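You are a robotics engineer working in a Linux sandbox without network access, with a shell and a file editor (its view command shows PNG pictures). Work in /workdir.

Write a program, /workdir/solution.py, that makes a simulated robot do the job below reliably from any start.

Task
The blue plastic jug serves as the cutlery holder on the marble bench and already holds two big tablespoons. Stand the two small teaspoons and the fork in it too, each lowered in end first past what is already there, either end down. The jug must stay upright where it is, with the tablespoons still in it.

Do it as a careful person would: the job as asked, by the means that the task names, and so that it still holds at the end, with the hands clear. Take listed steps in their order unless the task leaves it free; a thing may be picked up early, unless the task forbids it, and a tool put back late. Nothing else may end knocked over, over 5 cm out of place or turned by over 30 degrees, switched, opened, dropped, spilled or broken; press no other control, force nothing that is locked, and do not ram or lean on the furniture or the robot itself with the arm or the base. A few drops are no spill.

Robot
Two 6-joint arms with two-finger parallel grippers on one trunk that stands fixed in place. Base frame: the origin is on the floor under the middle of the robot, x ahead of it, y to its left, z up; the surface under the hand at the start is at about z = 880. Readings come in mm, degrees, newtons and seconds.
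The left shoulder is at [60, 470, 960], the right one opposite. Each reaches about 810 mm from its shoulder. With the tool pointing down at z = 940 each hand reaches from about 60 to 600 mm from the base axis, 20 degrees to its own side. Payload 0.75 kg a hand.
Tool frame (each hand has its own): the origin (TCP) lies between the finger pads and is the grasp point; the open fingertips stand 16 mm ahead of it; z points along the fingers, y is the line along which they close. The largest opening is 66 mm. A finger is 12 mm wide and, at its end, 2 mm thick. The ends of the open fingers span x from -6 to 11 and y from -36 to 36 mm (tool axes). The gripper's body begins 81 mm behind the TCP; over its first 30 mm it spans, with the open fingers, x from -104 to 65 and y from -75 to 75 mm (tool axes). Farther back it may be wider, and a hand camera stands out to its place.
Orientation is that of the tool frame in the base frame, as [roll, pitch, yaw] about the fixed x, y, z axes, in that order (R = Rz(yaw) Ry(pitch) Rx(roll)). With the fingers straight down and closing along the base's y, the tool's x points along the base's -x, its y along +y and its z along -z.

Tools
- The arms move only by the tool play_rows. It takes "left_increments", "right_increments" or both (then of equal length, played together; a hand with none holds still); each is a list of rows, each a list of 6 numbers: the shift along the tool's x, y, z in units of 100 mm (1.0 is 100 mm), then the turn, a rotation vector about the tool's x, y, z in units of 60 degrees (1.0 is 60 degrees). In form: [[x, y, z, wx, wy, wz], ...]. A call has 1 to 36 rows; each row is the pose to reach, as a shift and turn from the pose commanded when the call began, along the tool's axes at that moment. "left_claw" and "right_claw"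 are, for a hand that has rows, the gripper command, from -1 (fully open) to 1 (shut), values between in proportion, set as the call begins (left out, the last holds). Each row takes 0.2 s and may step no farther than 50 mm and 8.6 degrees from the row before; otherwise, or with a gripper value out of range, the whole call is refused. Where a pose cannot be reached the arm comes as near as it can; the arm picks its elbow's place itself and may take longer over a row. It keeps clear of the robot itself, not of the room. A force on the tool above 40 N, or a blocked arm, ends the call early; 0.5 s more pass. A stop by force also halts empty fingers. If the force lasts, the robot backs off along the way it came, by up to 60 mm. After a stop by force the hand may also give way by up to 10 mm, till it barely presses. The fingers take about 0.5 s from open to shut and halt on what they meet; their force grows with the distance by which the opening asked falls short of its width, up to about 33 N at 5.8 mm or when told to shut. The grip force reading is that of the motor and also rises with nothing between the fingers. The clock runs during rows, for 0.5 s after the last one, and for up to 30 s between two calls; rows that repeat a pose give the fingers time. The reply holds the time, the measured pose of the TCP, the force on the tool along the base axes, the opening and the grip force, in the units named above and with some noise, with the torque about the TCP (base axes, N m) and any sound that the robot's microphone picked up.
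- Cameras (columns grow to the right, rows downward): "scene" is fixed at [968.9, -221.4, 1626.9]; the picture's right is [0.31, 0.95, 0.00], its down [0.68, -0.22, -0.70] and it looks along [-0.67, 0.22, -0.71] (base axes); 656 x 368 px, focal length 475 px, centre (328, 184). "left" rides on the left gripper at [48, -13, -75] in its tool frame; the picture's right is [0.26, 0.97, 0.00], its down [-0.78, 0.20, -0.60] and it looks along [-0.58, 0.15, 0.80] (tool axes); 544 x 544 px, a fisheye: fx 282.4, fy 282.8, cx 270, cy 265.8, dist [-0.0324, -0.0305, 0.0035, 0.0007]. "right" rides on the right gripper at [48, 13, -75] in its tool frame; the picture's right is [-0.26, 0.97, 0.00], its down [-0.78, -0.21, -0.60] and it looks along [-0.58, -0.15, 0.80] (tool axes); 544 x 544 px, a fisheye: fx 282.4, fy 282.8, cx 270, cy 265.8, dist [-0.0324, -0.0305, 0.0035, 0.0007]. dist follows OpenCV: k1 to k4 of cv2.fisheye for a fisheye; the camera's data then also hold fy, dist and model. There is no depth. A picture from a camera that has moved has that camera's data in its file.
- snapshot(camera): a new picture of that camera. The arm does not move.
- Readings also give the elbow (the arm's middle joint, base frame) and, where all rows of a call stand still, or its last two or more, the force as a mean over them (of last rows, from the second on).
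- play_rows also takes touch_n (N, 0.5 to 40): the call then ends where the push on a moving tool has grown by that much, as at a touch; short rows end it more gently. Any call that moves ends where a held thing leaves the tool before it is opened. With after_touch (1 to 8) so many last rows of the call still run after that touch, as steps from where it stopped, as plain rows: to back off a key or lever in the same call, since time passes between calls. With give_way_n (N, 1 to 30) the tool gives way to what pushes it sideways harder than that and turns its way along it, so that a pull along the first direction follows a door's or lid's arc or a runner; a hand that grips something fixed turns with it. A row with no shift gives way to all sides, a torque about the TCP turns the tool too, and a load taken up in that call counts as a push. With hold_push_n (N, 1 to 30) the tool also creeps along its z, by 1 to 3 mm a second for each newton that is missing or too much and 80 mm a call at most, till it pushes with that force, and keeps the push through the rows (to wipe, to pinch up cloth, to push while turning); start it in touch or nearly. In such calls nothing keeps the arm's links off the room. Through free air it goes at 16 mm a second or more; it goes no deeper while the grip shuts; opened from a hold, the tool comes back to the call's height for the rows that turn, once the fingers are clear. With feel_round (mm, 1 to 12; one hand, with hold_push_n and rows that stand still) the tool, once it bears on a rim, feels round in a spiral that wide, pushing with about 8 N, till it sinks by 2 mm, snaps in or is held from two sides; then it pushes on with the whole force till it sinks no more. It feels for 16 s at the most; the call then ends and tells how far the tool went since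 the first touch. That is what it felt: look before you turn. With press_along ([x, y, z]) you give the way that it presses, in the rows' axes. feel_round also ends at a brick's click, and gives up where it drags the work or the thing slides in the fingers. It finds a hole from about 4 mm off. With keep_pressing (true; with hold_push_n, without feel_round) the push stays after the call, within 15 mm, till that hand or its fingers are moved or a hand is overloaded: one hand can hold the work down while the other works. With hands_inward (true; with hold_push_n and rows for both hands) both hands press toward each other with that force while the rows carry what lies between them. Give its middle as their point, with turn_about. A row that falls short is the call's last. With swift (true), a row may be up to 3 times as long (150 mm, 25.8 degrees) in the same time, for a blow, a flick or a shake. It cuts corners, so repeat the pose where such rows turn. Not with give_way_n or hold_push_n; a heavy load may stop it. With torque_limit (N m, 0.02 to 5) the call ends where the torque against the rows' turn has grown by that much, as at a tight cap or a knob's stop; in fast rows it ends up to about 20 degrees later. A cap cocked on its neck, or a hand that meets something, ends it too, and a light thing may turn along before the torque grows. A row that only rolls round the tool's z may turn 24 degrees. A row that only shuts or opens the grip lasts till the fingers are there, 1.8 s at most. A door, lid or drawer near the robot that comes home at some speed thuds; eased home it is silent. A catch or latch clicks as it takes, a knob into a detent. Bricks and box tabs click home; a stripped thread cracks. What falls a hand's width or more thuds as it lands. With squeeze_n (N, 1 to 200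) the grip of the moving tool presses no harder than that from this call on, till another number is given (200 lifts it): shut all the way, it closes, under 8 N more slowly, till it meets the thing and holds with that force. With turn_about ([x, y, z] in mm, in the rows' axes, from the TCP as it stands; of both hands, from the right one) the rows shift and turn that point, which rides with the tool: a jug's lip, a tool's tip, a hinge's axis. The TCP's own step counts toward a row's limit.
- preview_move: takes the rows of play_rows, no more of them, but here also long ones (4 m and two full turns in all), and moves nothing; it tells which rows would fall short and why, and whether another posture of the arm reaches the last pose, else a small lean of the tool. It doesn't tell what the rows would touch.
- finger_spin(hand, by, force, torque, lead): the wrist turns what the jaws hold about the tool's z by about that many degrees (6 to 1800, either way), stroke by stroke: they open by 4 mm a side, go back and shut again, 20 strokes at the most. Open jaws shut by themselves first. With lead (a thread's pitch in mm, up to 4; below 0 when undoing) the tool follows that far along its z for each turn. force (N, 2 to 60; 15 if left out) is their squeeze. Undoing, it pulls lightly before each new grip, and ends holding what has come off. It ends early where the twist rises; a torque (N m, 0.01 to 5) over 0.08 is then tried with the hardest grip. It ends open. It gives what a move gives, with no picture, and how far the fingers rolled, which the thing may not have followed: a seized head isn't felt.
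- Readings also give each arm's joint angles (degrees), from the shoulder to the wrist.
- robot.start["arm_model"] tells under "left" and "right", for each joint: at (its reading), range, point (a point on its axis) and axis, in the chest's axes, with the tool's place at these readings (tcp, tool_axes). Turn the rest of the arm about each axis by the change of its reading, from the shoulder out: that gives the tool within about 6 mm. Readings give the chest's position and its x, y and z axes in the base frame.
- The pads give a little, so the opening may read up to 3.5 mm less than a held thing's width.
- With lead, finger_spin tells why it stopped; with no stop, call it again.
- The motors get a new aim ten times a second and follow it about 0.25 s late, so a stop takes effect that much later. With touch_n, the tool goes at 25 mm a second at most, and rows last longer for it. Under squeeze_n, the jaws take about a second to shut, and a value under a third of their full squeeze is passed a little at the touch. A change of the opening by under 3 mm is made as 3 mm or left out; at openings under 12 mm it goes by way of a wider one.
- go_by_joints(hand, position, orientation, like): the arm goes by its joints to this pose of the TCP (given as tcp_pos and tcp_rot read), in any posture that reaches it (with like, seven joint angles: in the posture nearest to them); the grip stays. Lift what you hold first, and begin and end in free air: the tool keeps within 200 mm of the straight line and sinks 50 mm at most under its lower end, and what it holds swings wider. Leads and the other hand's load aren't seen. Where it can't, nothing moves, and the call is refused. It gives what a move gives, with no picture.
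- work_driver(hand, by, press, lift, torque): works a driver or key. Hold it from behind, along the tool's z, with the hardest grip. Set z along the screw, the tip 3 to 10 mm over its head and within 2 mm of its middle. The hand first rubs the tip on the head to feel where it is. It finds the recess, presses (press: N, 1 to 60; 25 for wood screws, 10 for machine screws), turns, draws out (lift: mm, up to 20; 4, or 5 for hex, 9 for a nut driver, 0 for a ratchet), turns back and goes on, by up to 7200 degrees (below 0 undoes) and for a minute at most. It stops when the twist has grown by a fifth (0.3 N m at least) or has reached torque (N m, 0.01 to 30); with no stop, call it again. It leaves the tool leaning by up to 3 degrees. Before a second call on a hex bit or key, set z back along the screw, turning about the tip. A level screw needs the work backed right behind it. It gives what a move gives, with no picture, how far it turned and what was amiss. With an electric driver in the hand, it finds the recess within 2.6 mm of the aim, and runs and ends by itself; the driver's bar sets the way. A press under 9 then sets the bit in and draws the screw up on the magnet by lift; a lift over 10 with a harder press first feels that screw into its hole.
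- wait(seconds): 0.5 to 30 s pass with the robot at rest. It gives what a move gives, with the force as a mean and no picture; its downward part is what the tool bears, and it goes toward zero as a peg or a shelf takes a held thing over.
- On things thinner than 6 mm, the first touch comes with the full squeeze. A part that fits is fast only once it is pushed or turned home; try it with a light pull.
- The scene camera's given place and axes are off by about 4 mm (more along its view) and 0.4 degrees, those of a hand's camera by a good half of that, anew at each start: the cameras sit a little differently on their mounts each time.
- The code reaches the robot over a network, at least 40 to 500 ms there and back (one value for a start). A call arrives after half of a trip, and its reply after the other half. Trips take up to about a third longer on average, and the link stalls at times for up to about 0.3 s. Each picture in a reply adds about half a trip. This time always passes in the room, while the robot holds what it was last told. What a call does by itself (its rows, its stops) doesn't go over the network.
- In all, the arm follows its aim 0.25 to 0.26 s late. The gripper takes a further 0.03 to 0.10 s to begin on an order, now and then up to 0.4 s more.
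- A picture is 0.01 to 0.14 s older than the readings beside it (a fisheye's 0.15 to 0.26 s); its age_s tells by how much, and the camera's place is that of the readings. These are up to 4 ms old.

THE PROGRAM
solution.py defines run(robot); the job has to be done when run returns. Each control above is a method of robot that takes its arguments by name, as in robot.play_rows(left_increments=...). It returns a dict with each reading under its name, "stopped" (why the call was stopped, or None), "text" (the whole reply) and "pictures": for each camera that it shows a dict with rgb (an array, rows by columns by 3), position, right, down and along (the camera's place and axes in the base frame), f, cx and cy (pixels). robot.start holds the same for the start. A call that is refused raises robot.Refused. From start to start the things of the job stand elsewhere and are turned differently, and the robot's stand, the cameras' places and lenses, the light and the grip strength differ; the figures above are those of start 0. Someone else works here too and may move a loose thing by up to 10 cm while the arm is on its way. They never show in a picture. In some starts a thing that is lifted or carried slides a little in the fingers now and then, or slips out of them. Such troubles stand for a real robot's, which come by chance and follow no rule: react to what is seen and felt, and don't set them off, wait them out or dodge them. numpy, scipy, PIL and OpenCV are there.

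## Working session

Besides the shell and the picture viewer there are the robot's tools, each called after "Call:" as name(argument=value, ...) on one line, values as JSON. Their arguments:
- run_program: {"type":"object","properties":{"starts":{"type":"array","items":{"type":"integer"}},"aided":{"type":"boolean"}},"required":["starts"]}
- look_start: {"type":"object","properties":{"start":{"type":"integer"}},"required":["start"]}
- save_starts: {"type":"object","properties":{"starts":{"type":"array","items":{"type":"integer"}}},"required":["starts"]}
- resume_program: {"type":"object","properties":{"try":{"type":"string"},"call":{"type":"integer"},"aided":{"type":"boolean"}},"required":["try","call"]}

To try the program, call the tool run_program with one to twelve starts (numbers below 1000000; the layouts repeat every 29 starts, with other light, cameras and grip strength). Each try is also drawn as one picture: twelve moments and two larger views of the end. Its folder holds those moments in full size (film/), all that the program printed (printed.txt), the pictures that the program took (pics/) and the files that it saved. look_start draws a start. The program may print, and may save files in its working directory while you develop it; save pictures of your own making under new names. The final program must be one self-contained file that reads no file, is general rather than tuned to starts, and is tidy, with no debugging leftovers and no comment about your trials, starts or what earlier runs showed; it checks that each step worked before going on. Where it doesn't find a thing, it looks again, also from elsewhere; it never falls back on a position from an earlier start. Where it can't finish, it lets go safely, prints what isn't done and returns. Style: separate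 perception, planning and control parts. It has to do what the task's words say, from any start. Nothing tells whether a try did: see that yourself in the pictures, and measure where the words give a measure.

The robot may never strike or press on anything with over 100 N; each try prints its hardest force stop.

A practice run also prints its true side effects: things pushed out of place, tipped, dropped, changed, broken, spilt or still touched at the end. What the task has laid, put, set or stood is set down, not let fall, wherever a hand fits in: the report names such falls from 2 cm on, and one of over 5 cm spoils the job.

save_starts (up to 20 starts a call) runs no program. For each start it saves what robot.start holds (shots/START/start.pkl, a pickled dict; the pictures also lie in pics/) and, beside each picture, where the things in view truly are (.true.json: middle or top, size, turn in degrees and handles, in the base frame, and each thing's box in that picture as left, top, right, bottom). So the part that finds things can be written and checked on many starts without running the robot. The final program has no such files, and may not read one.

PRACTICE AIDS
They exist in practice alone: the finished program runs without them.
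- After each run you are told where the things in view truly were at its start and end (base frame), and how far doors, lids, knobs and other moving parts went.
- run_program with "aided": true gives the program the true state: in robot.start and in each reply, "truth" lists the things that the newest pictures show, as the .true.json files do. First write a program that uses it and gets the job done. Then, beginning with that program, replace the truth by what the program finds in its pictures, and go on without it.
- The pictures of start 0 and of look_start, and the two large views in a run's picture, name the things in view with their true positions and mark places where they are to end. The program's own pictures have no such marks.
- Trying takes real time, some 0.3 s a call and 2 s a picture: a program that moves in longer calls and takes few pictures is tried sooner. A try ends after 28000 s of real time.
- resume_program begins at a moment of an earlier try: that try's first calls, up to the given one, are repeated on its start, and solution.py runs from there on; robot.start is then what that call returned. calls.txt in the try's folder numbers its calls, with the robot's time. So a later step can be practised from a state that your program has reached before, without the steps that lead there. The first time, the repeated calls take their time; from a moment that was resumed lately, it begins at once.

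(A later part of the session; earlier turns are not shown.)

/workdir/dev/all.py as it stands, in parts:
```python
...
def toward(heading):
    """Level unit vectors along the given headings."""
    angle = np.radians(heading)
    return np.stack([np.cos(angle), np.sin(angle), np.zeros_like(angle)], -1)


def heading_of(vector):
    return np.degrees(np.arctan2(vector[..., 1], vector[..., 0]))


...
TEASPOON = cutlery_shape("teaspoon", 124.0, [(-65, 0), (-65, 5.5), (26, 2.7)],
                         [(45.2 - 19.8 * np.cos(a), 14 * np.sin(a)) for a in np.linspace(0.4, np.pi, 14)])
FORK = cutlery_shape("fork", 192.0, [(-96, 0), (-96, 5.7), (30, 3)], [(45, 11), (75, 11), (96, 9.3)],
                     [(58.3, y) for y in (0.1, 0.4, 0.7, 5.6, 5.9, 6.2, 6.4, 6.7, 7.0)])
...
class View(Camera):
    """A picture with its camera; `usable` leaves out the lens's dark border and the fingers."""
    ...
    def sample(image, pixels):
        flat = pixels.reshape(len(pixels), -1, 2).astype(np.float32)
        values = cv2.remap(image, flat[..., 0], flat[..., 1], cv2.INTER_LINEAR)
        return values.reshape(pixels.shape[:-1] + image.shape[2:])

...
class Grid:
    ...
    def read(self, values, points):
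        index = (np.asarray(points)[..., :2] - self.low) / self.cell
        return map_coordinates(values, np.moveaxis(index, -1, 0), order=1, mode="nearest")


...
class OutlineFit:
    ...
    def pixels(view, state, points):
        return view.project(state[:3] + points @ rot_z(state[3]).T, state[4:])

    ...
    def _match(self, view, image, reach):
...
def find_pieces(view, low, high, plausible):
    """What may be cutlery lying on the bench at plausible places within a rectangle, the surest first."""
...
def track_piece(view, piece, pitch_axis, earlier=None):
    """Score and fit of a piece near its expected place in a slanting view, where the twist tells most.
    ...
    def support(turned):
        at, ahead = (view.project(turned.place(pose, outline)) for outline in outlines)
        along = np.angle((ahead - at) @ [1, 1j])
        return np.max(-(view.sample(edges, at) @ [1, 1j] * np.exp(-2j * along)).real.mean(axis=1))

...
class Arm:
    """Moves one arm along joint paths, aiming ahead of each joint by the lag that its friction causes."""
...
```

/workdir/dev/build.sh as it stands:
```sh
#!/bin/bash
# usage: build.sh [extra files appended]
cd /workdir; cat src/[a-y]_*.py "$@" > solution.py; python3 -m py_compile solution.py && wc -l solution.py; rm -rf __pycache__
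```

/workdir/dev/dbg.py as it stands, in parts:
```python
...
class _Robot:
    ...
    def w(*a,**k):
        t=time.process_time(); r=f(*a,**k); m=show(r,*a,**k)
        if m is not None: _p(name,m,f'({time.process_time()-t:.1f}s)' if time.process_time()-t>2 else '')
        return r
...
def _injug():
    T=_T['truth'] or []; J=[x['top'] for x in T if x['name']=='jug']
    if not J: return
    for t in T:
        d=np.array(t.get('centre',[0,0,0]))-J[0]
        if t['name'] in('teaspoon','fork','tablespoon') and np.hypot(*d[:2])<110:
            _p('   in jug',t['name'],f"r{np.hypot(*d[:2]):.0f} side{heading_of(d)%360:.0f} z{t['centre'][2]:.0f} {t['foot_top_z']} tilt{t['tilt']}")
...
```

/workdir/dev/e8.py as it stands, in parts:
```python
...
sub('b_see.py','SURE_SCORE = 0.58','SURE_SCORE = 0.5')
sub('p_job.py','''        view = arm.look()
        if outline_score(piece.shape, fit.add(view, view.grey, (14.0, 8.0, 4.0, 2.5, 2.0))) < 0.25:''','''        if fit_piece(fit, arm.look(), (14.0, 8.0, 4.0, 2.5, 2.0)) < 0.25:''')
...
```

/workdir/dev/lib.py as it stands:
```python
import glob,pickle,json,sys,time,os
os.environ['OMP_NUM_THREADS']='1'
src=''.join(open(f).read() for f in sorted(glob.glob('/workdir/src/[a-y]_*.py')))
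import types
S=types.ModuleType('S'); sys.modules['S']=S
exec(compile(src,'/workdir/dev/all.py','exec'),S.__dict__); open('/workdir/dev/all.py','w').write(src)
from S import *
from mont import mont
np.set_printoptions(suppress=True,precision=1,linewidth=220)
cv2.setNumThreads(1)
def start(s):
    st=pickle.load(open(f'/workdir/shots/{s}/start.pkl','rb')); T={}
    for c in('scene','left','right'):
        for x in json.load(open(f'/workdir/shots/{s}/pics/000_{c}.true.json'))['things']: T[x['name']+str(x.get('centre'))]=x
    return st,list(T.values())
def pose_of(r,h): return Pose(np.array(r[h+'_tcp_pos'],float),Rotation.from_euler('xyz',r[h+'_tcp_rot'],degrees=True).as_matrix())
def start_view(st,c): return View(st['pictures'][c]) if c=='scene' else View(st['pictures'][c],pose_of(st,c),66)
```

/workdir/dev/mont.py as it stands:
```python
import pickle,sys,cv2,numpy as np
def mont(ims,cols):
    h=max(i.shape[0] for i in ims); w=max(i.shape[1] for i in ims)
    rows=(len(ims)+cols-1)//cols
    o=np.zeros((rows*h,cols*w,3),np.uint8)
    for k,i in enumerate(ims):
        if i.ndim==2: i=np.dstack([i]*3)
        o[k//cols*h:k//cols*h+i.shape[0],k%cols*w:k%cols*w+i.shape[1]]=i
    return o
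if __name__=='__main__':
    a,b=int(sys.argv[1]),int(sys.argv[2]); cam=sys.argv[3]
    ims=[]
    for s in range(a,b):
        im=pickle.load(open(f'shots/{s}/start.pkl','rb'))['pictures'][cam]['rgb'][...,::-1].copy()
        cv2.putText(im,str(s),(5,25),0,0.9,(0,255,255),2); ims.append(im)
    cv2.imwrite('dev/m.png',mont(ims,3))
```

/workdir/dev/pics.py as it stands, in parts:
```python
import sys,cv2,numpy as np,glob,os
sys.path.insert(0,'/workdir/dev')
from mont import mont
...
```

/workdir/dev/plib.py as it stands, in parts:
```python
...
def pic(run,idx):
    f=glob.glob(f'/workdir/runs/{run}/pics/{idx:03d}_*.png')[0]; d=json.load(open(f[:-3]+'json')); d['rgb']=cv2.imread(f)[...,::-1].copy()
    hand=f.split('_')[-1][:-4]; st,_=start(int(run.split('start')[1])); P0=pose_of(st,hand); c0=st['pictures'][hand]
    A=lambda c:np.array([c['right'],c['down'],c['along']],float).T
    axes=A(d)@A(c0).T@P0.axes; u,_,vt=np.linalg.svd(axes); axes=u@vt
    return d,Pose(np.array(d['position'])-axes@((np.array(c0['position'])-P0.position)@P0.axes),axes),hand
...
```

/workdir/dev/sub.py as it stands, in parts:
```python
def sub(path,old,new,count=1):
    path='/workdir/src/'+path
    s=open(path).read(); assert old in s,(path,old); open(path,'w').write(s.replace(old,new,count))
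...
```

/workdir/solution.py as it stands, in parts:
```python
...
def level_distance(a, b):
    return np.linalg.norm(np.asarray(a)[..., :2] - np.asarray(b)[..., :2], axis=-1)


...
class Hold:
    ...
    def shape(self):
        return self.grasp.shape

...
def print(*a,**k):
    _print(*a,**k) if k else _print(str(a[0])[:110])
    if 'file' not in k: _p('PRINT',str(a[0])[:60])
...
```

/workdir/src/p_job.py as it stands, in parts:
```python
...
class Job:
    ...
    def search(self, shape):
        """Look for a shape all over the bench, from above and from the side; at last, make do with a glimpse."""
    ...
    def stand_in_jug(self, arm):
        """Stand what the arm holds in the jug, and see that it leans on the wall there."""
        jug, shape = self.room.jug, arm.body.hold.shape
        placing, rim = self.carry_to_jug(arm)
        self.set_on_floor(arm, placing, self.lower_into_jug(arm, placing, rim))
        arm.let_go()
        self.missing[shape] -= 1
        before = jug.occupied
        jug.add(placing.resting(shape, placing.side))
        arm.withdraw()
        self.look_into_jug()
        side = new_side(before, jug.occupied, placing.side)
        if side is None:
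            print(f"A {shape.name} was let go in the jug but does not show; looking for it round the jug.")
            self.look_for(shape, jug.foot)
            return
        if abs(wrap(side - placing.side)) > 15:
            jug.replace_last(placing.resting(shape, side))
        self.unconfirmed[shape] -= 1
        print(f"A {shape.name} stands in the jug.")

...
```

Call:
run_program(starts=[205,200,207,208], aided=true)

```text
start 205: the program ran to its end; ended at 191 s after 116 calls; force stops 0; side effects: none; picture: runs/058_start205/film.png
truly, at the start (base frame, mm): teaspoon middle [336.0, 291.0, 883.0], turned -121.0 degrees; teaspoon middle [520.0, 314.0, 883.0], turned -155.0 degrees; fork middle [352.0, -281.0, 884.0], turned 141.0 degrees; tablespoon middle [445.0, 95.0, 964.0], turned 22.0 degrees; measuring jug middle [458.0, 94.0, 945.0], turned 100.0 degrees; tablespoon middle [452.0, 110.0, 971.0], turned 91.0 degrees; tea glass middle [577.0, 0.0, 924.0], turned 90.0 degrees; arak glass middle [577.0, 80.0, 921.0], turned 90.0 degrees; clay dish middle [597.0, -138.0, 899.0], turned 90.0 degrees; coffee cup middle [577.0, 180.0, 906.0], turned 90.0 degrees
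truly, at the end (base frame, mm): teaspoon middle [336.0, 291.0, 883.0], turned -121.0 degrees; jug top [462.0, 70.0, 884.0], turned 100.0 degrees; teaspoon middle [520.0, 314.0, 883.0], turned -155.0 degrees; fork middle [480.0, 34.0, 976.0], turned 25.0 degrees; pomegranate half middle [623.0, -515.0, 916.0], turned 90.0 degrees; lemon half middle [623.0, -420.0, 911.0], turned 90.0 degrees; orange half middle [623.0, -325.0, 915.0], turned 90.0 degrees
A fork stands in the jug.
All three are in the jug.

start 200: the program ran to its end; ended at 226 s after 124 calls; force stops 0; side effects: bench spoon was pushed out of place; picture: runs/058_start200/film.png
truly, at the start (base frame, mm): teaspoon middle [327.0, 375.0, 883.0], turned -178.0 degrees; teaspoon middle [494.0, 275.0, 883.0], turned 173.0 degrees; fork middle [453.0, -139.0, 884.0], turned 62.0 degrees; pomegranate half middle [623.0, -465.0, 916.0], turned 90.0 degrees; lemon half middle [623.0, -370.0, 911.0], turned 90.0 degrees; measuring jug middle [372.0, 178.0, 945.0], turned -69.0 degrees; tablespoon middle [384.0, 180.0, 964.0], turned -147.0 degrees; tablespoon middle [381.0, 164.0, 971.0], turned -78.0 degrees; orange half middle [623.0, -275.0, 915.0], turned 90.0 degrees; fruit board middle [670.0, -370.0, 888.0], turned -90.0 degrees; pomegranate half middle [717.0, -465.0, 916.0], turned 90.0 degrees; lemon half middle [717.0, -370.0, 911.0], turned 90.0 degrees; drinking glass middle [740.0, -584.0, 933.0], turned 90.0 degrees; soup bowl middle [670.0, -720.0, 911.0], turned 90.0 degrees; orange half middle [717.0, -275.0, 915.0], turned 90.0 degrees
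truly, at the end (base frame, mm): teaspoon middle [327.0, 375.0, 883.0], turned -178.0 degrees; jug top [363.0, 199.0, 884.0], turned -69.0 degrees; teaspoon middle [494.0, 275.0, 883.0], turned 173.0 degrees; fork middle [365.0, 222.0, 966.0], turned 154.0 degrees; measuring jug middle [372.0, 176.0, 945.0], turned -69.0 degrees; tablespoon middle [377.0, 171.0, 965.0], turned -95.0 degrees; tablespoon middle [375.0, 159.0, 970.0], turned -91.0 degrees; pomegranate half middle [623.0, -465.0, 916.0], turned 90.0 degrees; lemon half middle [623.0, -370.0, 911.0], turned 90.0 degrees
A fork stands in the jug.
All three are in the jug.

start 207: the program ran to its end; ended at 111 s after 75 calls; force stops 0; side effects: none; picture: runs/058_start207/film.png
truly, at the start (base frame, mm): teaspoon middle [272.0, 302.0, 883.0], turned -19.0 degrees; teaspoon middle [469.0, 250.0, 883.0], turned 13.0 degrees; fork middle [342.0, -265.0, 884.0], turned -113.0 degrees; tablespoon middle [355.0, 6.0, 971.0], turned -121.0 degrees; measuring jug middle [358.0, 22.0, 945.0], turned -112.0 degrees; tablespoon middle [368.0, 15.0, 964.0], turned 170.0 degrees; tea glass middle [510.0, -50.0, 924.0], turned 90.0 degrees; arak glass middle [510.0, 30.0, 921.0], turned 90.0 degrees; coffee cup middle [510.0, 130.0, 906.0], turned 90.0 degrees; clay dish middle [530.0, -188.0, 899.0], turned 90.0 degrees; dough ball middle [620.0, 275.0, 909.0], turned 90.0 degrees; walnut middle [670.0, -118.0, 900.0], turned 90.0 degrees; dough ball middle [620.0, 350.0, 909.0], turned 90.0 degrees; walnut middle [670.0, -170.0, 900.0], turned 110.0 degrees; walnut tray middle [670.0, -170.0, 888.0], turned -90.0 degrees; dough board middle [620.0, 350.0, 886.0], turned -90.0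 degrees
truly, at the end (base frame, mm): teaspoon middle [272.0, 302.0, 883.0], turned -19.0 degrees; jug top [367.0, 45.0, 884.0], turned -112.0 degrees; teaspoon middle [469.0, 250.0, 883.0], turned 13.0 degrees; fork middle [384.0, 81.0, 976.0], turned 159.0 degrees; lemon half middle [573.0, -470.0, 911.0], turned 90.0 degrees; dough cloth middle [369.0, 742.0, 883.0], its own corners [[278.0, 821.0, 881.0], [278.0, 814.0, 883.0], [283.0, 814.0, 884.0], [289.0, 818.0, 886.0]], 27% lying open; orange half middle [573.0, -375.0, 915.0], turned 90.0 degrees; pomegranate half middle [573.0, -565.0, 916.0], turned 90.0 degrees; garlic clove middle [551.0, 597.0, 886.0], turned 154.0 degrees; garlic clove middle [552.0, 648.0, 886.0], turned 122.0 degrees; dough ball middle [620.0, 425.0, 909.0], turned 90.0 degrees; fruit board middle [620.0, -470.0, 888.0], turned -90.0 degrees; dough ball middle [620.0, 350.0, 909.0], turned 90.0 degrees; wooden pestle middle [623.0, 606.0, 899.0], turned -166.0 degrees; dough board middle [620.0, 350.0, 886.0], turned -90.0 degrees
A fork stands in the jug.
All three are in the jug.

start 208: the program ran to its end; ended at 133 s after 85 calls; force stops 0; side effects: none; picture: runs/058_start208/film.png
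truly, at the start (base frame, mm): teaspoon middle [337.0, 351.0, 883.0], turned -167.0 degrees; jug top [302.0, 122.0, 884.0], turned -35.0 degrees; teaspoon middle [464.0, 421.0, 883.0], turned -75.0 degrees; fork middle [402.0, -221.0, 884.0], turned -177.0 degrees; pomegranate half middle [573.0, -515.0, 916.0], turned 90.0 degrees; lemon half middle [573.0, -420.0, 911.0], turned 90.0 degrees; measuring jug middle [322.0, 108.0, 945.0], turned -35.0 degrees; tablespoon middle [331.0, 116.0, 964.0], turned -114.0 degrees; orange half middle [573.0, -325.0, 915.0], turned 90.0 degrees; tablespoon middle [337.0, 101.0, 971.0], turned -45.0 degrees; fruit board middle [620.0, -420.0, 888.0], turned -90.0 degrees; pomegranate half middle [667.0, -515.0, 916.0], turned 90.0 degrees; lemon half middle [667.0, -420.0, 911.0], turned 90.0 degrees; orange half middle [667.0, -325.0, 915.0], turned 90.0 degrees; drinking glass middle [690.0, -634.0, 933.0], turned 90.0 degrees; top table linen drawer middle [583.0, -636.0, 754.0], slid to 0.0 (shut 0.0, open 580.0)
truly, at the end (base frame, mm): teaspoon middle [337.0, 351.0, 883.0], turned -167.0 degrees; jug top [302.0, 122.0, 884.0], turned -35.0 degrees; teaspoon middle [464.0, 421.0, 883.0], turned -75.0 degrees; fork middle [269.0, 104.0, 974.0], turned 108.0 degrees; pomegranate half middle [573.0, -515.0, 916.0], turned 90.0 degrees; lemon half middle [573.0, -420.0, 911.0], turned 90.0 degrees; orange half middle [573.0, -325.0, 915.0], turned 90.0 degrees; tablespoon middle [330.0, 117.0, 964.0], turned -68.0 degrees; dough ball middle [620.0, 475.0, 909.0], turned 90.0 degrees; garlic clove middle [551.0, 647.0, 886.0], turned 154.0 degrees; measuring jug middle [322.0, 108.0, 945.0], turned -35.0 degrees; dough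 ball middle [620.0, 400.0, 909.0], turned 90.0 degrees; dough cloth middle [369.0, 792.0, 883.0], its own corners [[278.0, 871.0, 881.0], [278.0, 864.0, 883.0], [283.0, 864.0, 884.0], [289.0, 868.0, 886.0]], 27% lying open; tablespoon middle [338.0, 101.0, 971.0], turned -68.0 degrees; dough board middle [620.0, 400.0, 886.0], turned -90.0 degrees; fruit board middle [620.0, -420.0, 888.0], turned -90.0 degrees
truly, parts that move: top table linen drawer slides from 0 (shut) to 580 (open) mm: 0 at the start, 0 to 0 on the way, 0 at the end
A fork stands in the jug.
All three are in the jug.
```

```bash
cd /workdir; for s in 205 200 207 208; do echo == $s; awk '/offset/,0' runs/058_start$s/trace.txt | grep -E "offset|route|entry foot|STOP|placed|touch_down|steps|held|in jug|lean_over|tabs" | cut -c1-230; done
```

```text
== 205
[  126] offset [-7.5 19.6  0. ]
[  140]    route (r141 z-57 e87) (r141 z53 e59) (r14 z84 e75) (r5 z25 e75) over rim 62.0
[  145]    held #11 w 8.5 model [ 453.9   80.9 1131.7] true-model [1.1 1.1 2.3] dyaw-2 dtilt0 [1037.0, 1230.0] jug [462.0, 70.0]
[  145]    entry foot read 27 true 27.0
[  171] touch_down err [-1.8 -3.  -1.8] from [-0.6 -2.8 20.3]
[  171]   steps 1.8 1.8 1.6 2.1 2.2 1.1 1.0 1.4 1.2 0.1 1.2 1.5 2.0 0.9 2.2 | F 6 5 5 5 5 5 3 5 5 5 4 4 4 4 5 4
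[  175]    lean_over 3.0 foot moved [ 2.4 -0.3  5.7] tcp [ 4.1 -7.4  5.3] turn 2.6994368397846107
[  175]    held #17 w 8.5 model [468.3  45.8 985.5] true-model [ 1.7 -0.8  2.5] dyaw-2 dtilt2 [892.0, 1084.0] jug []
[  177] placed [  7.5 -20.7   4. ] side 290.0 swing [-11.3 -11.3   0. ] fs290 c0.4 drift0
[  177]    tabs opened #18 [('jug', [462, 70, 884]), ('tab', [445, 98, 966]), ('tab', [452, 110, 971])]
[  180]    tabs withdrawn #19 [('jug', [462, 70, 884]), ('tab', [445, 98, 966]), ('tab', [452, 110, 971])]
[  185]    in jug fork r40 side297 z976 [883.0, 1070.0] tilt74
[  185]    in jug tablespoon r41 side104 z971 [880.0, 1061.0] tilt94
[  185]    in jug tablespoon r33 side121 z966 [884.0, 1047.0] tilt115
== 200
[  146] offset [  2.6 -23.1   0. ]
[  152]    route (r149 z10 e54) (r125 z123 e54) (r3 z49 e57) (r3 z24 e65) over rim 63.0
[  157]    held #11 w 8.6 model [ 349.5  230.7 1124.5] true-model [-4.5 -0.7 -2.5] dyaw-1 dtilt-2 [1028.0, 1216.0] jug [363.0, 201.0]
[  157]    entry foot read 24 true 18.0
[  202] touch_down err [-3.2  3.6 -6.4] from [-0.3  4.6 36.6]
[  202]   steps 0.2 0.1 0.3 1.4 2.0 0.7 2.8 1.6 0.8 1.0 2.6 1.5 2.7 1.4 1.0 1.2 2.1 10.0 2.4 1.3 2.0 1.8 2.1 | F 15 17 17 19 20 19 20 18 21 20 19 19 20 20 19 19 19 18 7 6 7 6 6 6
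[  204]    lean_over 3.0 foot moved [-2.1 -2.7  3.1] tcp [1.3 6.  2.8] turn 3.5125056041800566
[  204]    held #17 w 7.9 model [368.7 217.5 977.9] true-model [-6.7 -1.5 18.1] dyaw-0 dtilt-13 [907.0, 1086.0] jug [363.0, 199.0]
[  207] placed [ 0. 26.  4.] side 78.81933848236164 swing [-10.6 -12.    0. ] fs90 c1.1 drift0
[  207]    tabs opened #18 [('jug', [363, 199, 884]), ('tab', [377, 171, 965]), ('tab', [375, 159, 970])]
[  211]    tabs withdrawn #19 [('jug', [363, 199, 884]), ('tab', [377, 171, 965]), ('tab', [375, 159, 970])]
[  217]    in jug fork r23 side85 z966 [882.0, 1050.0] tilt59
[  217]    in jug tablespoon r42 side287 z970 [880.0, 1061.0] tilt90
[  217]    in jug tablespoon r31 side297 z965 [877.0, 1054.0] tilt100
== 207
[   56] offset [ -6.2 -20.    0. ]
[   61]    route (r149 z-26 e61) (r162 z71 e61) (r10 z150 e66) (r19 z24 e66) over rim 96.0
[   68]    held #7 w 9.0 model [ 369.6   45.5 1121. ] true-model [ 4.4 -5.5 -2. ] dyaw3 dtilt2 [1023.0, 1215.0] jug [367.0, 45.0]
[   68]    entry foot read 16 true 13.0
[   93] touch_down err [ 2.2  0.3 -0.1] from [ 3.  -0.8 25.5]
[   93]   steps 1.2 1.6 1.2 2.6 2.1 3.4 0.2 0.6 0.7 2.3 2.6 3.2 2.2 1.2 0.5 0.1 -0.1 | F 8 8 8 8 7 6 6 6 6 6 7 6 6 5 6 7 7 -7
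[   96]    lean_over 3.0 foot moved [ 2.8 -1.5  0.6] tcp [4.  6.9 0.1] turn 3.100491871468406
[   96]    held #13 w 9.0 model [377.2  72.5 981.3] true-model [ 2.8 -4.5 -1.3] dyaw3 dtilt3 [884.0, 1075.0] jug [367.0, 45.0]
[   98] placed [ 7.5 20.7  4. ] side 70.0 swing [13.7 -8.2  0. ] fs70 c0.8 drift0
[   98]    tabs opened #14 [('jug', [367, 45, 884]), ('tab', [367, 13, 966]), ('tab', [355, 6, 971])]
[  101]    tabs withdrawn #15 [('jug', [367, 45, 884]), ('tab', [367, 13, 966]), ('tab', [355, 6, 971])]
[  105]    in jug fork r40 side65 z976 [883.0, 1069.0] tilt74
[  105]    in jug tablespoon r41 side253 z971 [880.0, 1061.0] tilt95
[  105]    in jug tablespoon r32 side270 z966 [883.0, 1048.0] tilt114
== 208
[   59] offset [22.5  4.9  0. ]
[   70]    route (r100 z130 e41) (r77 z205 e41) (r8 z24 e69) (r8 z24 e69) over rim 74.0
[   78]    held #7 w 9.2 model [ 278.    85.9 1116.7] true-model [  2.   -1.9 -10.7] dyaw-0 dtilt0 [1013.0, 1199.0] jug [302.0, 122.0]
[   78]    entry foot read 17 true 3.0
[  108] touch_down err [-0.9 -0.7  0.1] from [-1.3 -2.2 33.2]
[  108]   steps -0.1 1.8 1.6 6.9 0.5 2.4 1.5 2.2 2.5 1.9 3.1 1.6 1.9 0.9 1.3 0.5 1.6 1.0 -0.0 -0.0 -0.0 | F 2 6 6 7 5 5 5 5 6 4 4 5 4 -1 5 4 5 5 5 8 8 -2
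[  110]    lean_over 3.0 foot moved [0.6 0.9 0.9] tcp [-6.7 -1.7 -1.2] turn 3.0361640667285816
[  110]    held #13 w 9.2 model [288.9 118.4 991.8] true-model [  0.1  -3.4 -11.8] dyaw-0 dtilt-2 [884.0, 1076.0] jug [302.0, 122.0]
[  112] placed [-24.4  -8.9   4. ] side 200.0 swing [14.8 -6.   0. ] fs200 c1.7 drift0B
[  112]    tabs opened #14 [('jug', [302, 122, 884]), ('tab', [330, 117, 964]), ('tab', [338, 101, 971])]
[  115]    tabs withdrawn #15 [('jug', [302, 122, 884]), ('tab', [330, 117, 964]), ('tab', [338, 101, 971])]
[  129]    in jug fork r38 side209 z974 [884.0, 1064.0] tilt113
[  129]    in jug tablespoon r42 side330 z971 [881.0, 1061.0] tilt97
[  129]    in jug tablespoon r28 side350 z964 [877.0, 1052.0] tilt103
```

```bash
cd /workdir; cat > dev/x_dodge.py <<'E'

# fork only, every touch counts as caught
_ji=Job.__init__
def _init(s,r): _ji(s,r); s.missing=Counter({FORK:1}); s.unconfirmed=s.missing.copy()
Job.__init__=_init
CAUGHT_HEIGHT=-30.0
_td2=Arm.touch_down
def _touch2(arm,*a,**k):
    r=_td2(arm,*a,**k)
    if arm.body.hold is not None and traceback.extract_stack()[-2].name=='set_on_floor':
        _J.robot.snapshot(camera=arm.hand); _injug()
    return r
Arm.touch_down=_touch2
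E
dev/build.sh dev/dbg.py dev/x_dodge.py
```

```text
2002 solution.py
```

Call:
run_program(starts=[207,208], aided=true)

```text
start 207: the program ran to its end; ended at 141 s after 105 calls; force stops 0; side effects: none; picture: runs/059_start207/film.png
truly, at the start (base frame, mm): teaspoon middle [272.0, 302.0, 883.0], turned -19.0 degrees; teaspoon middle [469.0, 250.0, 883.0], turned 13.0 degrees; fork middle [342.0, -265.0, 884.0], turned -113.0 degrees; tablespoon middle [355.0, 6.0, 971.0], turned -121.0 degrees; measuring jug middle [358.0, 22.0, 945.0], turned -112.0 degrees; tablespoon middle [368.0, 15.0, 964.0], turned 170.0 degrees; tea glass middle [510.0, -50.0, 924.0], turned 90.0 degrees; arak glass middle [510.0, 30.0, 921.0], turned 90.0 degrees; coffee cup middle [510.0, 130.0, 906.0], turned 90.0 degrees; clay dish middle [530.0, -188.0, 899.0], turned 90.0 degrees; dough ball middle [620.0, 275.0, 909.0], turned 90.0 degrees; walnut middle [670.0, -118.0, 900.0], turned 90.0 degrees; dough ball middle [620.0, 350.0, 909.0], turned 90.0 degrees; walnut middle [670.0, -170.0, 900.0], turned 110.0 degrees; walnut tray middle [670.0, -170.0, 888.0], turned -90.0 degrees; dough board middle [620.0, 350.0, 886.0], turned -90.0 degrees
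truly, at the end (base frame, mm): teaspoon middle [272.0, 302.0, 883.0], turned -19.0 degrees; jug top [367.0, 45.0, 884.0], turned -112.0 degrees; teaspoon middle [469.0, 250.0, 883.0], turned 13.0 degrees; fork middle [387.0, 84.0, 979.0], turned 162.0 degrees; lemon half middle [573.0, -470.0, 911.0], turned 90.0 degrees; orange half middle [573.0, -375.0, 915.0], turned 90.0 degrees; dough cloth middle [369.0, 742.0, 883.0], its own corners [[278.0, 821.0, 881.0], [278.0, 814.0, 883.0], [283.0, 814.0, 884.0], [289.0, 818.0, 886.0]], 27% lying open; pomegranate half middle [573.0, -565.0, 916.0], turned 90.0 degrees; garlic clove middle [551.0, 597.0, 886.0], turned 154.0 degrees; garlic clove middle [552.0, 648.0, 886.0], turned 122.0 degrees; dough ball middle [620.0, 425.0, 909.0], turned 90.0 degrees; fruit board middle [620.0, -470.0, 888.0], turned -90.0 degrees; dough ball middle [620.0, 350.0, 909.0], turned 90.0 degrees; wooden pestle middle [623.0, 606.0, 899.0], turned -166.0 degrees; dough board middle [620.0, 350.0, 886.0], turned -90.0 degrees
A fork stands in the jug.
All three are in the jug.

start 208: the program ran to its end; ended at 161 s after 112 calls; force stops 0; side effects: none; picture: runs/059_start208/film.png
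truly, at the start (base frame, mm): teaspoon middle [337.0, 351.0, 883.0], turned -167.0 degrees; jug top [302.0, 122.0, 884.0], turned -35.0 degrees; teaspoon middle [464.0, 421.0, 883.0], turned -75.0 degrees; fork middle [402.0, -221.0, 884.0], turned -177.0 degrees; pomegranate half middle [573.0, -515.0, 916.0], turned 90.0 degrees; lemon half middle [573.0, -420.0, 911.0], turned 90.0 degrees; measuring jug middle [322.0, 108.0, 945.0], turned -35.0 degrees; tablespoon middle [331.0, 116.0, 964.0], turned -114.0 degrees; orange half middle [573.0, -325.0, 915.0], turned 90.0 degrees; tablespoon middle [337.0, 101.0, 971.0], turned -45.0 degrees; fruit board middle [620.0, -420.0, 888.0], turned -90.0 degrees; pomegranate half middle [667.0, -515.0, 916.0], turned 90.0 degrees; lemon half middle [667.0, -420.0, 911.0], turned 90.0 degrees; orange half middle [667.0, -325.0, 915.0], turned 90.0 degrees; drinking glass middle [690.0, -634.0, 933.0], turned 90.0 degrees; top table linen drawer middle [583.0, -636.0, 754.0], slid to 0.0 (shut 0.0, open 580.0)
truly, at the end (base frame, mm): teaspoon middle [337.0, 351.0, 883.0], turned -167.0 degrees; jug top [302.0, 122.0, 884.0], turned -35.0 degrees; teaspoon middle [464.0, 421.0, 883.0], turned -75.0 degrees; fork middle [257.0, 105.0, 979.0], turned 99.0 degrees; pomegranate half middle [573.0, -515.0, 916.0], turned 90.0 degrees; lemon half middle [573.0, -420.0, 911.0], turned 90.0 degrees; orange half middle [573.0, -325.0, 915.0], turned 90.0 degrees; dough ball middle [620.0, 475.0, 909.0], turned 90.0 degrees; tablespoon middle [331.0, 116.0, 964.0], turned -113.0 degrees; garlic clove middle [551.0, 647.0, 886.0], turned 154.0 degrees; measuring jug middle [322.0, 108.0, 945.0], turned -35.0 degrees; dough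 ball middle [620.0, 400.0, 909.0], turned 90.0 degrees; dough cloth middle [369.0, 792.0, 883.0], its own corners [[278.0, 871.0, 881.0], [278.0, 864.0, 883.0], [283.0, 864.0, 884.0], [289.0, 868.0, 886.0]], 27% lying open; tablespoon middle [337.0, 101.0, 971.0], turned -45.0 degrees; dough board middle [620.0, 400.0, 886.0], turned -90.0 degrees; fruit board middle [620.0, -420.0, 888.0], turned -90.0 degrees
truly, parts that move: top table linen drawer slides from 0 (shut) to 580 (open) mm: 0 at the start, 0 to 0 on the way, 0 at the end
A fork stands in the jug.
All three are in the jug.
```

```bash
cd /workdir; for s in 207 208; do echo == $s; awk '/entry foot/,0' runs/059_start$s/trace.txt | grep -E "entry foot|STOP|placed|touch_down|held|in jug fork|lean_over" | cut -c1-200; done
```

```text
== 207
[   68]    entry foot read 7 true 9.0
[   90] touch_down err [ 0.9  3.4 -2.6] from [ 0.3  1.6 15.5]
[   90]    in jug fork r38 side73 z980 [884.0, 1076.0] tilt84
[  101] touch_down err [ 0.2  0.2 -2.5] from [-0.4 -0.2  3. ]
[  101]    in jug fork r41 side72 z980 [884.0, 1076.0] tilt86
[  113] touch_down err [-2.9  1.2 -1.6] from [-1.4  0.9  3.4]
[  113]    in jug fork r38 side85 z981 [885.0, 1078.0] tilt85
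[  125] touch_down err [ 0.5  2.  -2.8] from [0.2 2.  2.2]
[  125]    in jug fork r38 side63 z980 [884.0, 1075.0] tilt84
[  127]    lean_over 3.0 foot moved [ 1.4 -2.6  1.6] tcp [3.  6.  1.4] turn 3.1946708053392228
[  127]    held #17 w 8.8 model [385.1  90.  978.7] true-model [ 0.9 -8.   2.3] dyaw3 dtilt-1 [885.0, 1076.0] jug [367.0, 45.0]
[  129] placed [ 7.5 20.7  4. ] side 70.0 swing [13.7 -8.2  0. ] fs70 c2.4 drift0
[  136]    in jug fork r44 side63 z979 [883.0, 1074.0] tilt80
== 208
[   75]    entry foot read 10 true -1.0
[  103] touch_down err [-0.9 -1.5 -5.1] from [ 0.4 -2.1 35.7]
[  103]    in jug fork r35 side198 z980 [884.0, 1077.0] tilt96
[  113] touch_down err [-2.2  2.  -5.9] from [-1.4  1.9  3.7]
[  113]    in jug fork r42 side195 z981 [884.0, 1077.0] tilt93
[  123] touch_down err [1.4 0.  0.5] from [1.7 0.2 1.7]
[  123]    in jug fork r35 side207 z987 [890.0, 1083.0] tilt95
[  134] touch_down err [-0.8  0.1  3.9] from [-0.4  0.2  5.8]
[  134]    in jug fork r37 side186 z990 [893.0, 1086.0] tilt95
[  137]    lean_over 3.0 foot moved [-0.6  1.   1.7] tcp [-7.6 -0.9  0.1] turn 2.822142203120123
[  137]    held #17 w 9.0 model [259.2 119.1 998.6] true-model [ 0.8 -2.1 -8.6] dyaw0 dtilt1 [894.0, 1087.0] jug [302.0, 122.0]
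[  139] placed [-24.4  -8.9   4. ] side 200.0 swing [14.8 -6.   0. ] fs200 c1.7 drift0B
[  156]    in jug fork r48 side201 z979 [884.0, 1074.0] tilt101
```

```bash
cd /workdir; python3 - <<'E'
import sys; sys.path.insert(0,'/workdir/dev')
from sub import sub
sub('p_job.py','''        before = jug.occupied
''','''        before, jug_foot = jug.occupied, jug.foot
''')
sub('p_job.py','''        if side is None:
            print(f"A {shape.name} was let go in the jug but does not show; looking for it round the jug.")
''','''        if side is None or level_distance(jug.foot, jug_foot) > 35:
            print(f"A {shape.name} was let go but does not surely show in the jug; looking for it round the jug.")
''')
E
dev/build.sh; awk 'length>120' solution.py; md5sum solution.py; cp solution.py /tmp/solution_060.py; rm -rf /tmp/src_060; cp -r src /tmp/src_060
```

```text
1863 solution.py
68bf009c3677425159d9c6d06ffedcb4  solution.py
```

Call:
run_program(starts=[210])

```text
start 210: the program ran to its end; ended at 859 s after 466 calls; force stops 0; side effects: none; picture: runs/060_start210/film.png
truly, at the start (base frame, mm): teaspoon middle [475.0, 261.0, 883.0], turned -25.0 degrees; teaspoon middle [454.0, 361.0, 883.0], turned 79.0 degrees; fork middle [508.0, -187.0, 884.0], turned -170.0 degrees; tablespoon middle [418.0, 43.0, 971.0], turned -87.0 degrees; measuring jug middle [411.0, 58.0, 945.0], turned -77.0 degrees; tablespoon middle [424.0, 58.0, 964.0], turned -156.0 degrees; tea glass middle [623.0, 0.0, 924.0], turned 90.0 degrees; arak glass middle [623.0, 80.0, 921.0], turned 90.0 degrees; clay dish middle [643.0, -138.0, 899.0], turned 90.0 degrees; coffee cup middle [623.0, 180.0, 906.0], turned 90.0 degrees
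truly, at the end (base frame, mm): teaspoon middle [437.0, 103.0, 945.0], turned 112.0 degrees; jug top [406.0, 82.0, 884.0], turned -77.0 degrees; teaspoon middle [370.0, 71.0, 945.0], turned -59.0 degrees; fork middle [363.0, 90.0, 978.0], turned 103.0 degrees
truly, parts that move: left bowl cupboard door turns from 0 (shut) to 100 (open) degrees: 0 at the start, 0 to 0 on the way, 0 at the end
Setback: the teaspoon was lost from view.
Setback: the teaspoon was lost from view.
A teaspoon stands in the jug.
Setback: the teaspoon was lost from view.
Setback: the teaspoon was lost from view.
A teaspoon stands in the jug.
A fork stands in the jug.
All three are in the jug.
```

```bash
cd /workdir; cat dev/pics.py | head -30; ls runs/060_start210/pics/*.png | xargs -n1 basename | tr '\n' ' '; cat > dev/t_mid.py <<'E'
import sys,re,glob
import numpy as np
rows=[]
for d in sorted(glob.glob('/workdir/runs/0[3-5]*_*')):
    try: L=open(d+'/trace.txt').read().replace('[ ','[').split('\n')
    except: continue
    for i,l in enumerate(L):
        m=re.search(r'track_piece mid #(\d+) (\S+) \[([^\]]*)\]',l)
        if m:
            f=re.search(r'track_piece #(\d+) (\S+) \[([^\]]*)\]',L[i-1])
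            if not f: continue
            a,b=[np.array([float(x) for x in g[3].split()]) for g in (f,m)]
            nxt=' '.join(L[i+1:i+8]); w=re.search(r'grip \w+ 0.0 -> (\S+)',nxt)
            rows.append((float(m[2]),float(f[2]),d[14:],m[1],(b-a).round(1).tolist(),w and w[1]))
print(len(rows))
for r in sorted(rows,key=lambda r:r[0])[:30]: print(r)
E
python3 dev/t_mid.py
```

```text
import sys,cv2,numpy as np,glob,os
sys.path.insert(0,'/workdir/dev')
from mont import mont
ims=[]; crop=False
for a in sys.argv[1:]:
    if a=='crop': crop=True; continue
    if a=='full': crop=False; continue
    if '_' in a: name=a; continue
    f=glob.glob(f'/workdir/runs/{name}/pics/{int(a):03d}_*.png')[0]; im=cv2.imread(f)
    if im.shape[1]>544: im=cv2.resize(im,None,fx=400/656,fy=400/656,interpolation=cv2.INTER_AREA)
    elif crop: im=cv2.resize(im[20:320,122:422],(400,400),interpolation=cv2.INTER_CUBIC)
    else: im=cv2.resize(im,(400,400),interpolation=cv2.INTER_AREA)
    cv2.putText(im,f"{name[4:]} {os.path.basename(f)}",(5,18),0,.5,(0,255,255),1); ims.append(im)
cv2.imwrite('/workdir/dev/m.png',mont(ims,min(4,len(ims))))
000_left.png 000_right.png 000_scene.png 009_scene.png 012_left.png 014_left.png 019_left.png 021_left.png 063_left.png 068_left.png 071_left.png 074_scene.png 078_left.png 080_left.png 084_left.png 086_left.png 089_scene.png 093_left.png 095_left.png 098_left.png 101_left.png 104_left.png 144_left.png 148_left.png 150_left.png 172_left.png 174_left.png 175_left.png 177_left.png 179_left.png 181_left.png 204_left.png 208_scene.png 210_left.png 212_left.png 216_left.png 218_left.png 220_scene.png 223_left.png 225_left.png 228_left.png 231_left.png 233_left.png 235_scene.png 238_left.png 240_left.png 242_left.png 246_left.png 248_left.png 286_left.png 290_left.png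 293_left.png 330_left.png 333_left.png 338_left.png 340_left.png 361_left.png 363_left.png 365_left.png 367_left.png 370_left.png 372_left.png 391_left.png 395_right.png 398_right.png 400_right.png 435_right.png 440_right.png 442_right.png 458_right.png 460_right.png 465_right.png 467_right.png 469_right.png 471_right.png 513_left.png 516_scene.png 335
(0.27, 0.48, '057_start209', '23', [-2.8, 2.9, -0.8, -0.2, 1.1, 1.5, 0.1], None)
(0.27, 0.5, '057_start209', '28', [-2.9, 2.5, -0.1, -0.4, 1.2, 1.7, -0.3], None)
(0.31, 0.46, '045_start100', '8', [3.3, -3.1, 0.6, -1.2, -0.9, -1.3, -1.1], '9.9')
(0.32, 0.42, '032_start100', '8', [4.8, -5.1, 0.4, -2.4, -1.5, -1.4, -2.4], None)
(0.32, 0.68, '036_start114', '25', [4.3, 3.2, 13.3, -0.9, -3.2, -3.6, -1.5], '10.1')
(0.32, 0.44, '047_start100', '8', [4.9, -4.4, 0.0, -1.8, -1.5, -1.6, -1.7], '9.6')
(0.33, 0.45, '036_start116', '41', [-11.1, 1.4, -0.3, -1.1, 0.7, 4.3, -0.7], '7.8')
(0.33, 0.61, '045_start101', '4', [3.0, -1.7, -1.2, -0.6, -1.1, -1.2, -0.5], '9.9')
(0.34, 0.52, '032_start100', '13', [4.7, -4.9, 1.6, -1.2, -1.7, -2.3, -1.1], '9.6')
(0.36, 0.4, '032_start101', '22', [4.3, 0.5, 0.4, 0.0, 0.1, -2.1, -0.1], '6.9')
(0.36, 0.45, '057_start209', '78', [-0.8, 2.1, -0.5, -0.6, 1.1, 0.7, -0.4], '10.0')
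(0.37, 0.45, '049_start100', '8', [2.4, -4.6, 1.8, -1.1, -1.2, -1.4, -0.9], '9.3')
(0.38, 0.63, '037_start130', '23', [-1.8, 0.6, 7.3, 1.9, -0.3, -1.9, 2.1], '9.9')
(0.38, 0.63, '042_start199', '25', [5.7, -3.1, 2.6, 0.4, -1.9, -2.4, 1.0], '7.0')
(0.39, 0.63, '037_start146', '8', [3.1, -0.8, 1.3, -2.4, 0.4, 0.0, -2.4], '9.8')
(0.4, 0.49, '032_start101', '26', [0.0, 0.3, 2.5, 2.3, -0.4, -1.6, 2.7], '9.4')
(0.4, 0.68, '037_start116', '4', [-4.5, -1.2, 1.8, -1.5, -0.9, 1.4, -1.5], '9.9')
(0.4, 0.45, '042_start178', '27', [-0.8, 2.9, 1.3, -0.3, 1.4, 0.5, -0.5], '6.8')
(0.4, 0.64, '042_start197', '8', [-1.7, 0.4, -4.2, 0.1, -1.0, 0.8, 0.3], '9.7')
(0.41, 0.54, '032_start101', '4', [3.5, -0.7, 1.1, 0.8, -0.4, -2.0, 0.6], '7.8')
(0.41, 0.62, '038_start197', '8', [0.2, 0.6, -4.0, -0.5, -0.9, 0.1, -0.1], '9.9')
(0.42, 0.78, '032_start107', '21', [-4.4, 3.1, 5.2, -5.8, -1.8, -0.6, -5.7], '9.5')
(0.42, 0.67, '032_start108', '8', [3.1, -0.1, -0.9, -1.2, -0.2, -0.5, -1.5], '10.0')
(0.42, 0.65, '045_start197', '8', [-1.5, 0.7, -3.2, 0.0, -0.6, 0.7, 0.3], '9.9')
(0.42, 0.46, '057_start209', '8', [-1.9, 2.8, -0.7, 0.0, 1.1, 1.1, 0.1], '10.0')
(0.43, 0.51, '037_start120', '26', [1.7, 0.1, -1.9, -0.5, -0.5, -0.4, -0.5], '9.7')
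(0.43, 0.53, '045_start101', '18', [5.0, 1.7, -0.8, 0.2, 0.7, -2.3, -0.0], '6.9')
(0.44, 0.73, '039_start175', '6', [4.8, 1.8, 3.3, 2.4, -0.4, -1.4, 2.3], '9.9')
(0.44, 0.59, '045_start100', '23', [-2.7, -5.4, 7.5, -0.2, -2.9, -1.0, -0.4], '9.6')
(0.44, 0.54, '050_start44', '8', [2.0, -9.9, 3.6, -5.0, -1.0, -0.9, -5.4], '10.1')
```

```bash
cd /workdir; python3 dev/pics.py 060_start210 full 68 71 84 86 216 218 231 233
```

```text
(no output)
```

View /workdir/dev/m.png

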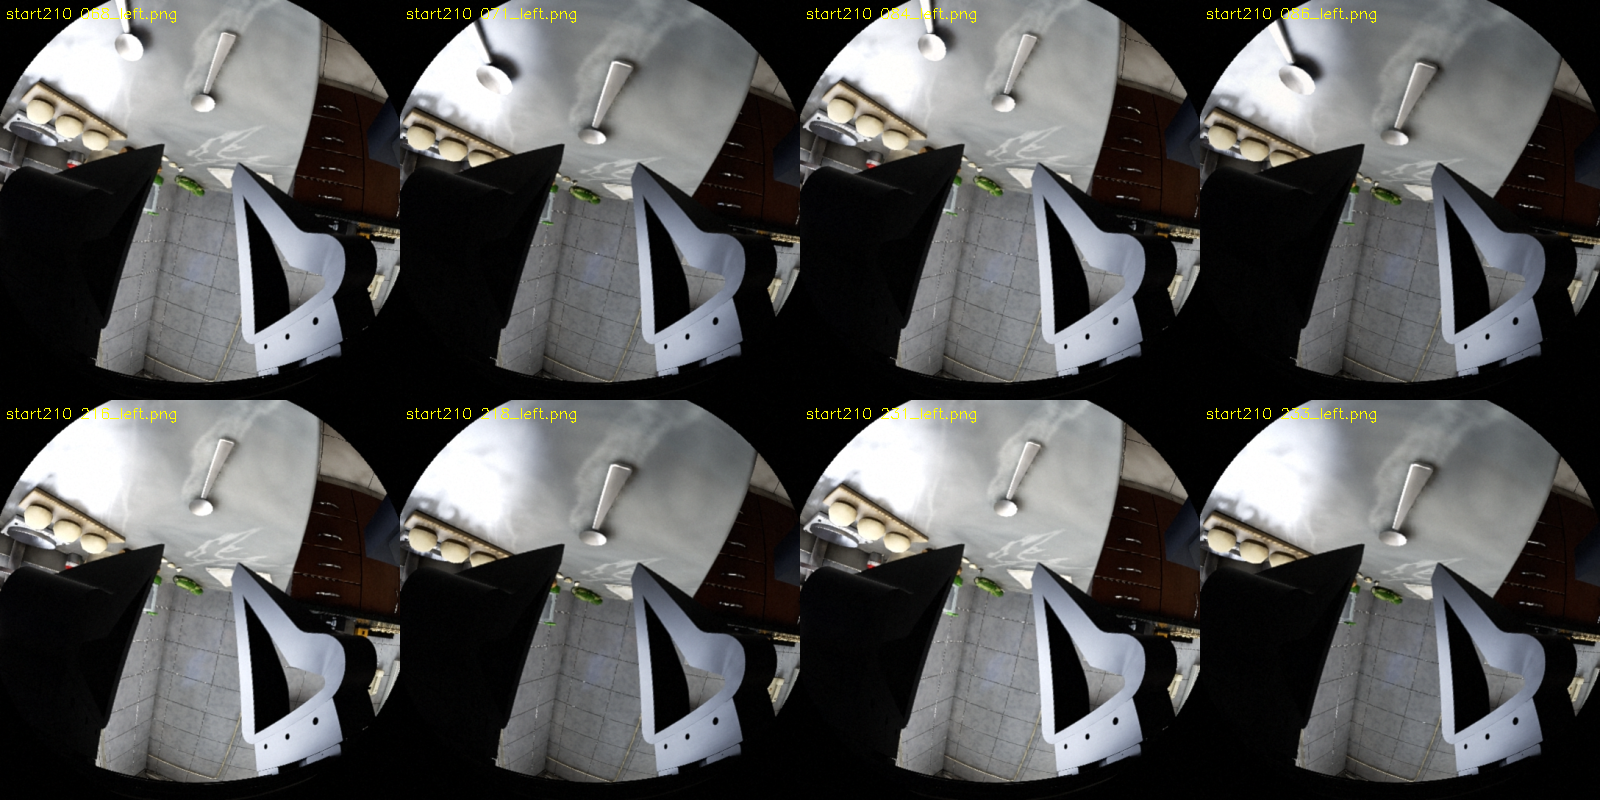

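Call:
save_starts(starts=[210])

```text
shots/210: start.pkl, pics/000_scene.true.json, pics/000_right.true.json, pics/000_left.true.json
```

```bash
cd /workdir; cat dev/plib.py; cat dev/t_f1.py | head -30
```

```text
from lib import *
def pic(run,idx):
    f=glob.glob(f'/workdir/runs/{run}/pics/{idx:03d}_*.png')[0]; d=json.load(open(f[:-3]+'json')); d['rgb']=cv2.imread(f)[...,::-1].copy()
    hand=f.split('_')[-1][:-4]; st,_=start(int(run.split('start')[1])); P0=pose_of(st,hand); c0=st['pictures'][hand]
    A=lambda c:np.array([c['right'],c['down'],c['along']],float).T
    axes=A(d)@A(c0).T@P0.axes; u,_,vt=np.linalg.svd(axes); axes=u@vt
    return d,Pose(np.array(d['position'])-axes@((np.array(c0['position'])-P0.position)@P0.axes),axes),hand
def supports(view,pose,hold):
    down,right=np.gradient(cv2.GaussianBlur(view.grey,(0,0),1.2))
    edges=(right+1j*down)**2/(right**2+down**2+4.0)*view.usable
    edges=cv2.GaussianBlur(np.dstack([edges.real,edges.imag]).astype(np.float32),(0,0),2.5)
    points=hold.shape.points+[hold.shape.length/2,0.0,-1.5]; near=points[:,0]<hold.grasp.from_end-18
    sl=np.arange(-12,29,1.5); points=points[near]-np.outer(sl,[1,0,0])[:,None]
    outl=points,points+0.1*np.cross(UP,hold.shape.normals[near]); R=[]
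    for p,y in product(range(-14,33),range(-9,10)):
        t=hold.pivoted(p,y); at,ah=(view.project(t.place(pose,o)) for o in outl); al=np.angle((ah-at)@[1,1j])
        s=-(view.sample(edges,at)@[1,1j]*np.exp(-2j*al)).real.mean(axis=1); R.append((s.max(),p,y,sl[s.argmax()]))
    return sorted(R,reverse=True)
from plib import *
ims=[]
for run,g,idx in (('052_start209',318,339),('052_start205',242,264)):
    d,P,h=pic(run,g); lean=np.degrees(np.arccos(-P.axes[2,2])); print(run,'lean',lean)
    lean=min((48.,43.,37.),key=lambda l:abs(l-lean)); hold=Grasp(FORK,42.,lean).hold()
    for k in (idx,idx+1):
        d,P,h=pic(run,k); print(k,P.position,'piece dir',P.axes@hold.axes[:,0],'foot',P.place(hold.foot[None])[0])
    d,P,h=pic(run,idx); v=View(d,P,8.8); R=supports(v,P,hold); print('find',find_pivot(v,P,hold)); print([tuple(round(float(x),2) for x in r) for r in R[:12]])
    print('by pitch',{p:round(float(max(r[0] for r in R if r[1]==p)),2) for p in range(-14,33,2)})
    k=3; im=cv2.resize(d['rgb'][80:380,160:360,::-1],None,fx=k,fy=k,interpolation=cv2.INTER_CUBIC)
    pts=FORK.points+[96,0,-1.5]
    for (p,y,s),c in (((0,0,0),(0,0,255)),(R[0][1:],(0,255,0))):
        for q in v.project(hold.pivoted(p,y).place(P,pts-[s,0,0])): cv2.circle(im,tuple(((q-[160,80]+.5)*k).astype(int)),1,c,-1)
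    ims.append(im)
cv2.imwrite('m.png',mont(ims,2))
```

```bash
cd /workdir/dev; cat > t_mid2.py <<'E'
from plib import *
import lib
def detail(fit,view):
    shape=fit.shape; support=fit._match(view,cv2.GaussianBlur(view.grey,(0,0),.7),2.0)[1]; shown=np.isfinite(support)
    points = shape.points + np.multiply.outer([-1.5, 2.5, 2.5], shape.normals)
    inside, outside, beside = view.sample(view.grey, fit.pixels(view, fit.state, points)) / view.white
    return [round(float(np.nanmean(support[shape.parts==p])),2) for p in range(5)], round(np.percentile(inside[shown],30)/.8,2), round(np.percentile(outside[shown],30)/.42,2)
ims=[]
for run,a,b in (('060_start210',68,71),('060_start210',216,218),('060_start210',338,340),('060_start210',148,150)):
    d,P,h=pic(run,a); v=View(d,P,36.); hd=heading_of(P.axes[:,2])
    c=min(find_pieces(v,P.position-200,P.position+200,lambda p:True)[:3],key=lambda p:level_distance(p.centre,P.position+100*toward(hd))-100*p.score)
    s,fit=track_piece(v,c,P.axes[:,1]); print(a,round(s,2),fit.state.round(1),detail(fit,v))
    d2,P2,h=pic(run,b); v2=View(d2,P2,36.); s,fit=track_piece(v2,fit.piece,P.axes[:,1],fit); print(b,round(s,2),fit.state.round(1),detail(fit,v2))
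    k=4; px=fit.pixels(v2,fit.state,TEASPOON.points); o=(px.mean(0)-[50,80]).astype(int); im=cv2.resize(d2['rgb'][o[1]:o[1]+170,o[0]:o[0]+100,::-1],None,fx=k,fy=k,interpolation=cv2.INTER_CUBIC)
    for q in px: cv2.circle(im,tuple(((q-o+.5)*k).astype(int)),1,(0,0,255),-1)
    ims.append(im)
cv2.imwrite('m.png',mont(ims,4))
E
python3 t_mid2.py
```

```text
68 0.45 [437.9 368.8 885.5  60.5  -0.6   0.4  -0. ] ([0.79, 0.85, 0.8, 0.24, 0.9], np.float32(0.84), np.float32(1.03))
71 0.28 [440.  366.9 888.2  59.4  -0.4  -0.5  -1. ] ([0.7, 0.81, 0.82, 0.16, 0.89], np.float32(0.73), np.float32(0.82))
216 0.36 [456.2 409.5 876.1  60.7   2.4   0.2  -0.1] ([0.62, 0.75, 0.24, 0.22, 0.95], np.float32(0.86), np.float32(1.31))
218 0.22 [460.8 405.4 878.8  59.4   2.1  -1.3  -1.4] ([0.67, 0.76, 0.02, 0.07, 0.9], np.float32(0.74), np.float32(0.98))
338 0.55 [466.7 337.  885.1  44.9  -0.2   0.7  -0. ] ([0.9, 0.9, 0.82, 0.22, 0.9], np.float32(0.98), np.float32(1.02))
340 0.49 [468.7 334.1 888.2  44.8  -0.8  -0.9  -0.2] ([0.84, 0.84, 0.74, 0.14, 0.88], np.float32(1.01), np.float32(1.03))
148 0.56 [497.1 282.  884.6  15.5   0.6   0.9   0. ] ([0.56, 0.55, 0.13, 0.19, 0.92], np.float32(1.24), np.float32(1.67))
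150 0.47 [497.2 279.5 886.7  13.7   0.7   0.5  -2. ] ([0.23, 0.22, 0.24, 0.16, 0.88], np.float32(1.25), np.float32(2.21))
```

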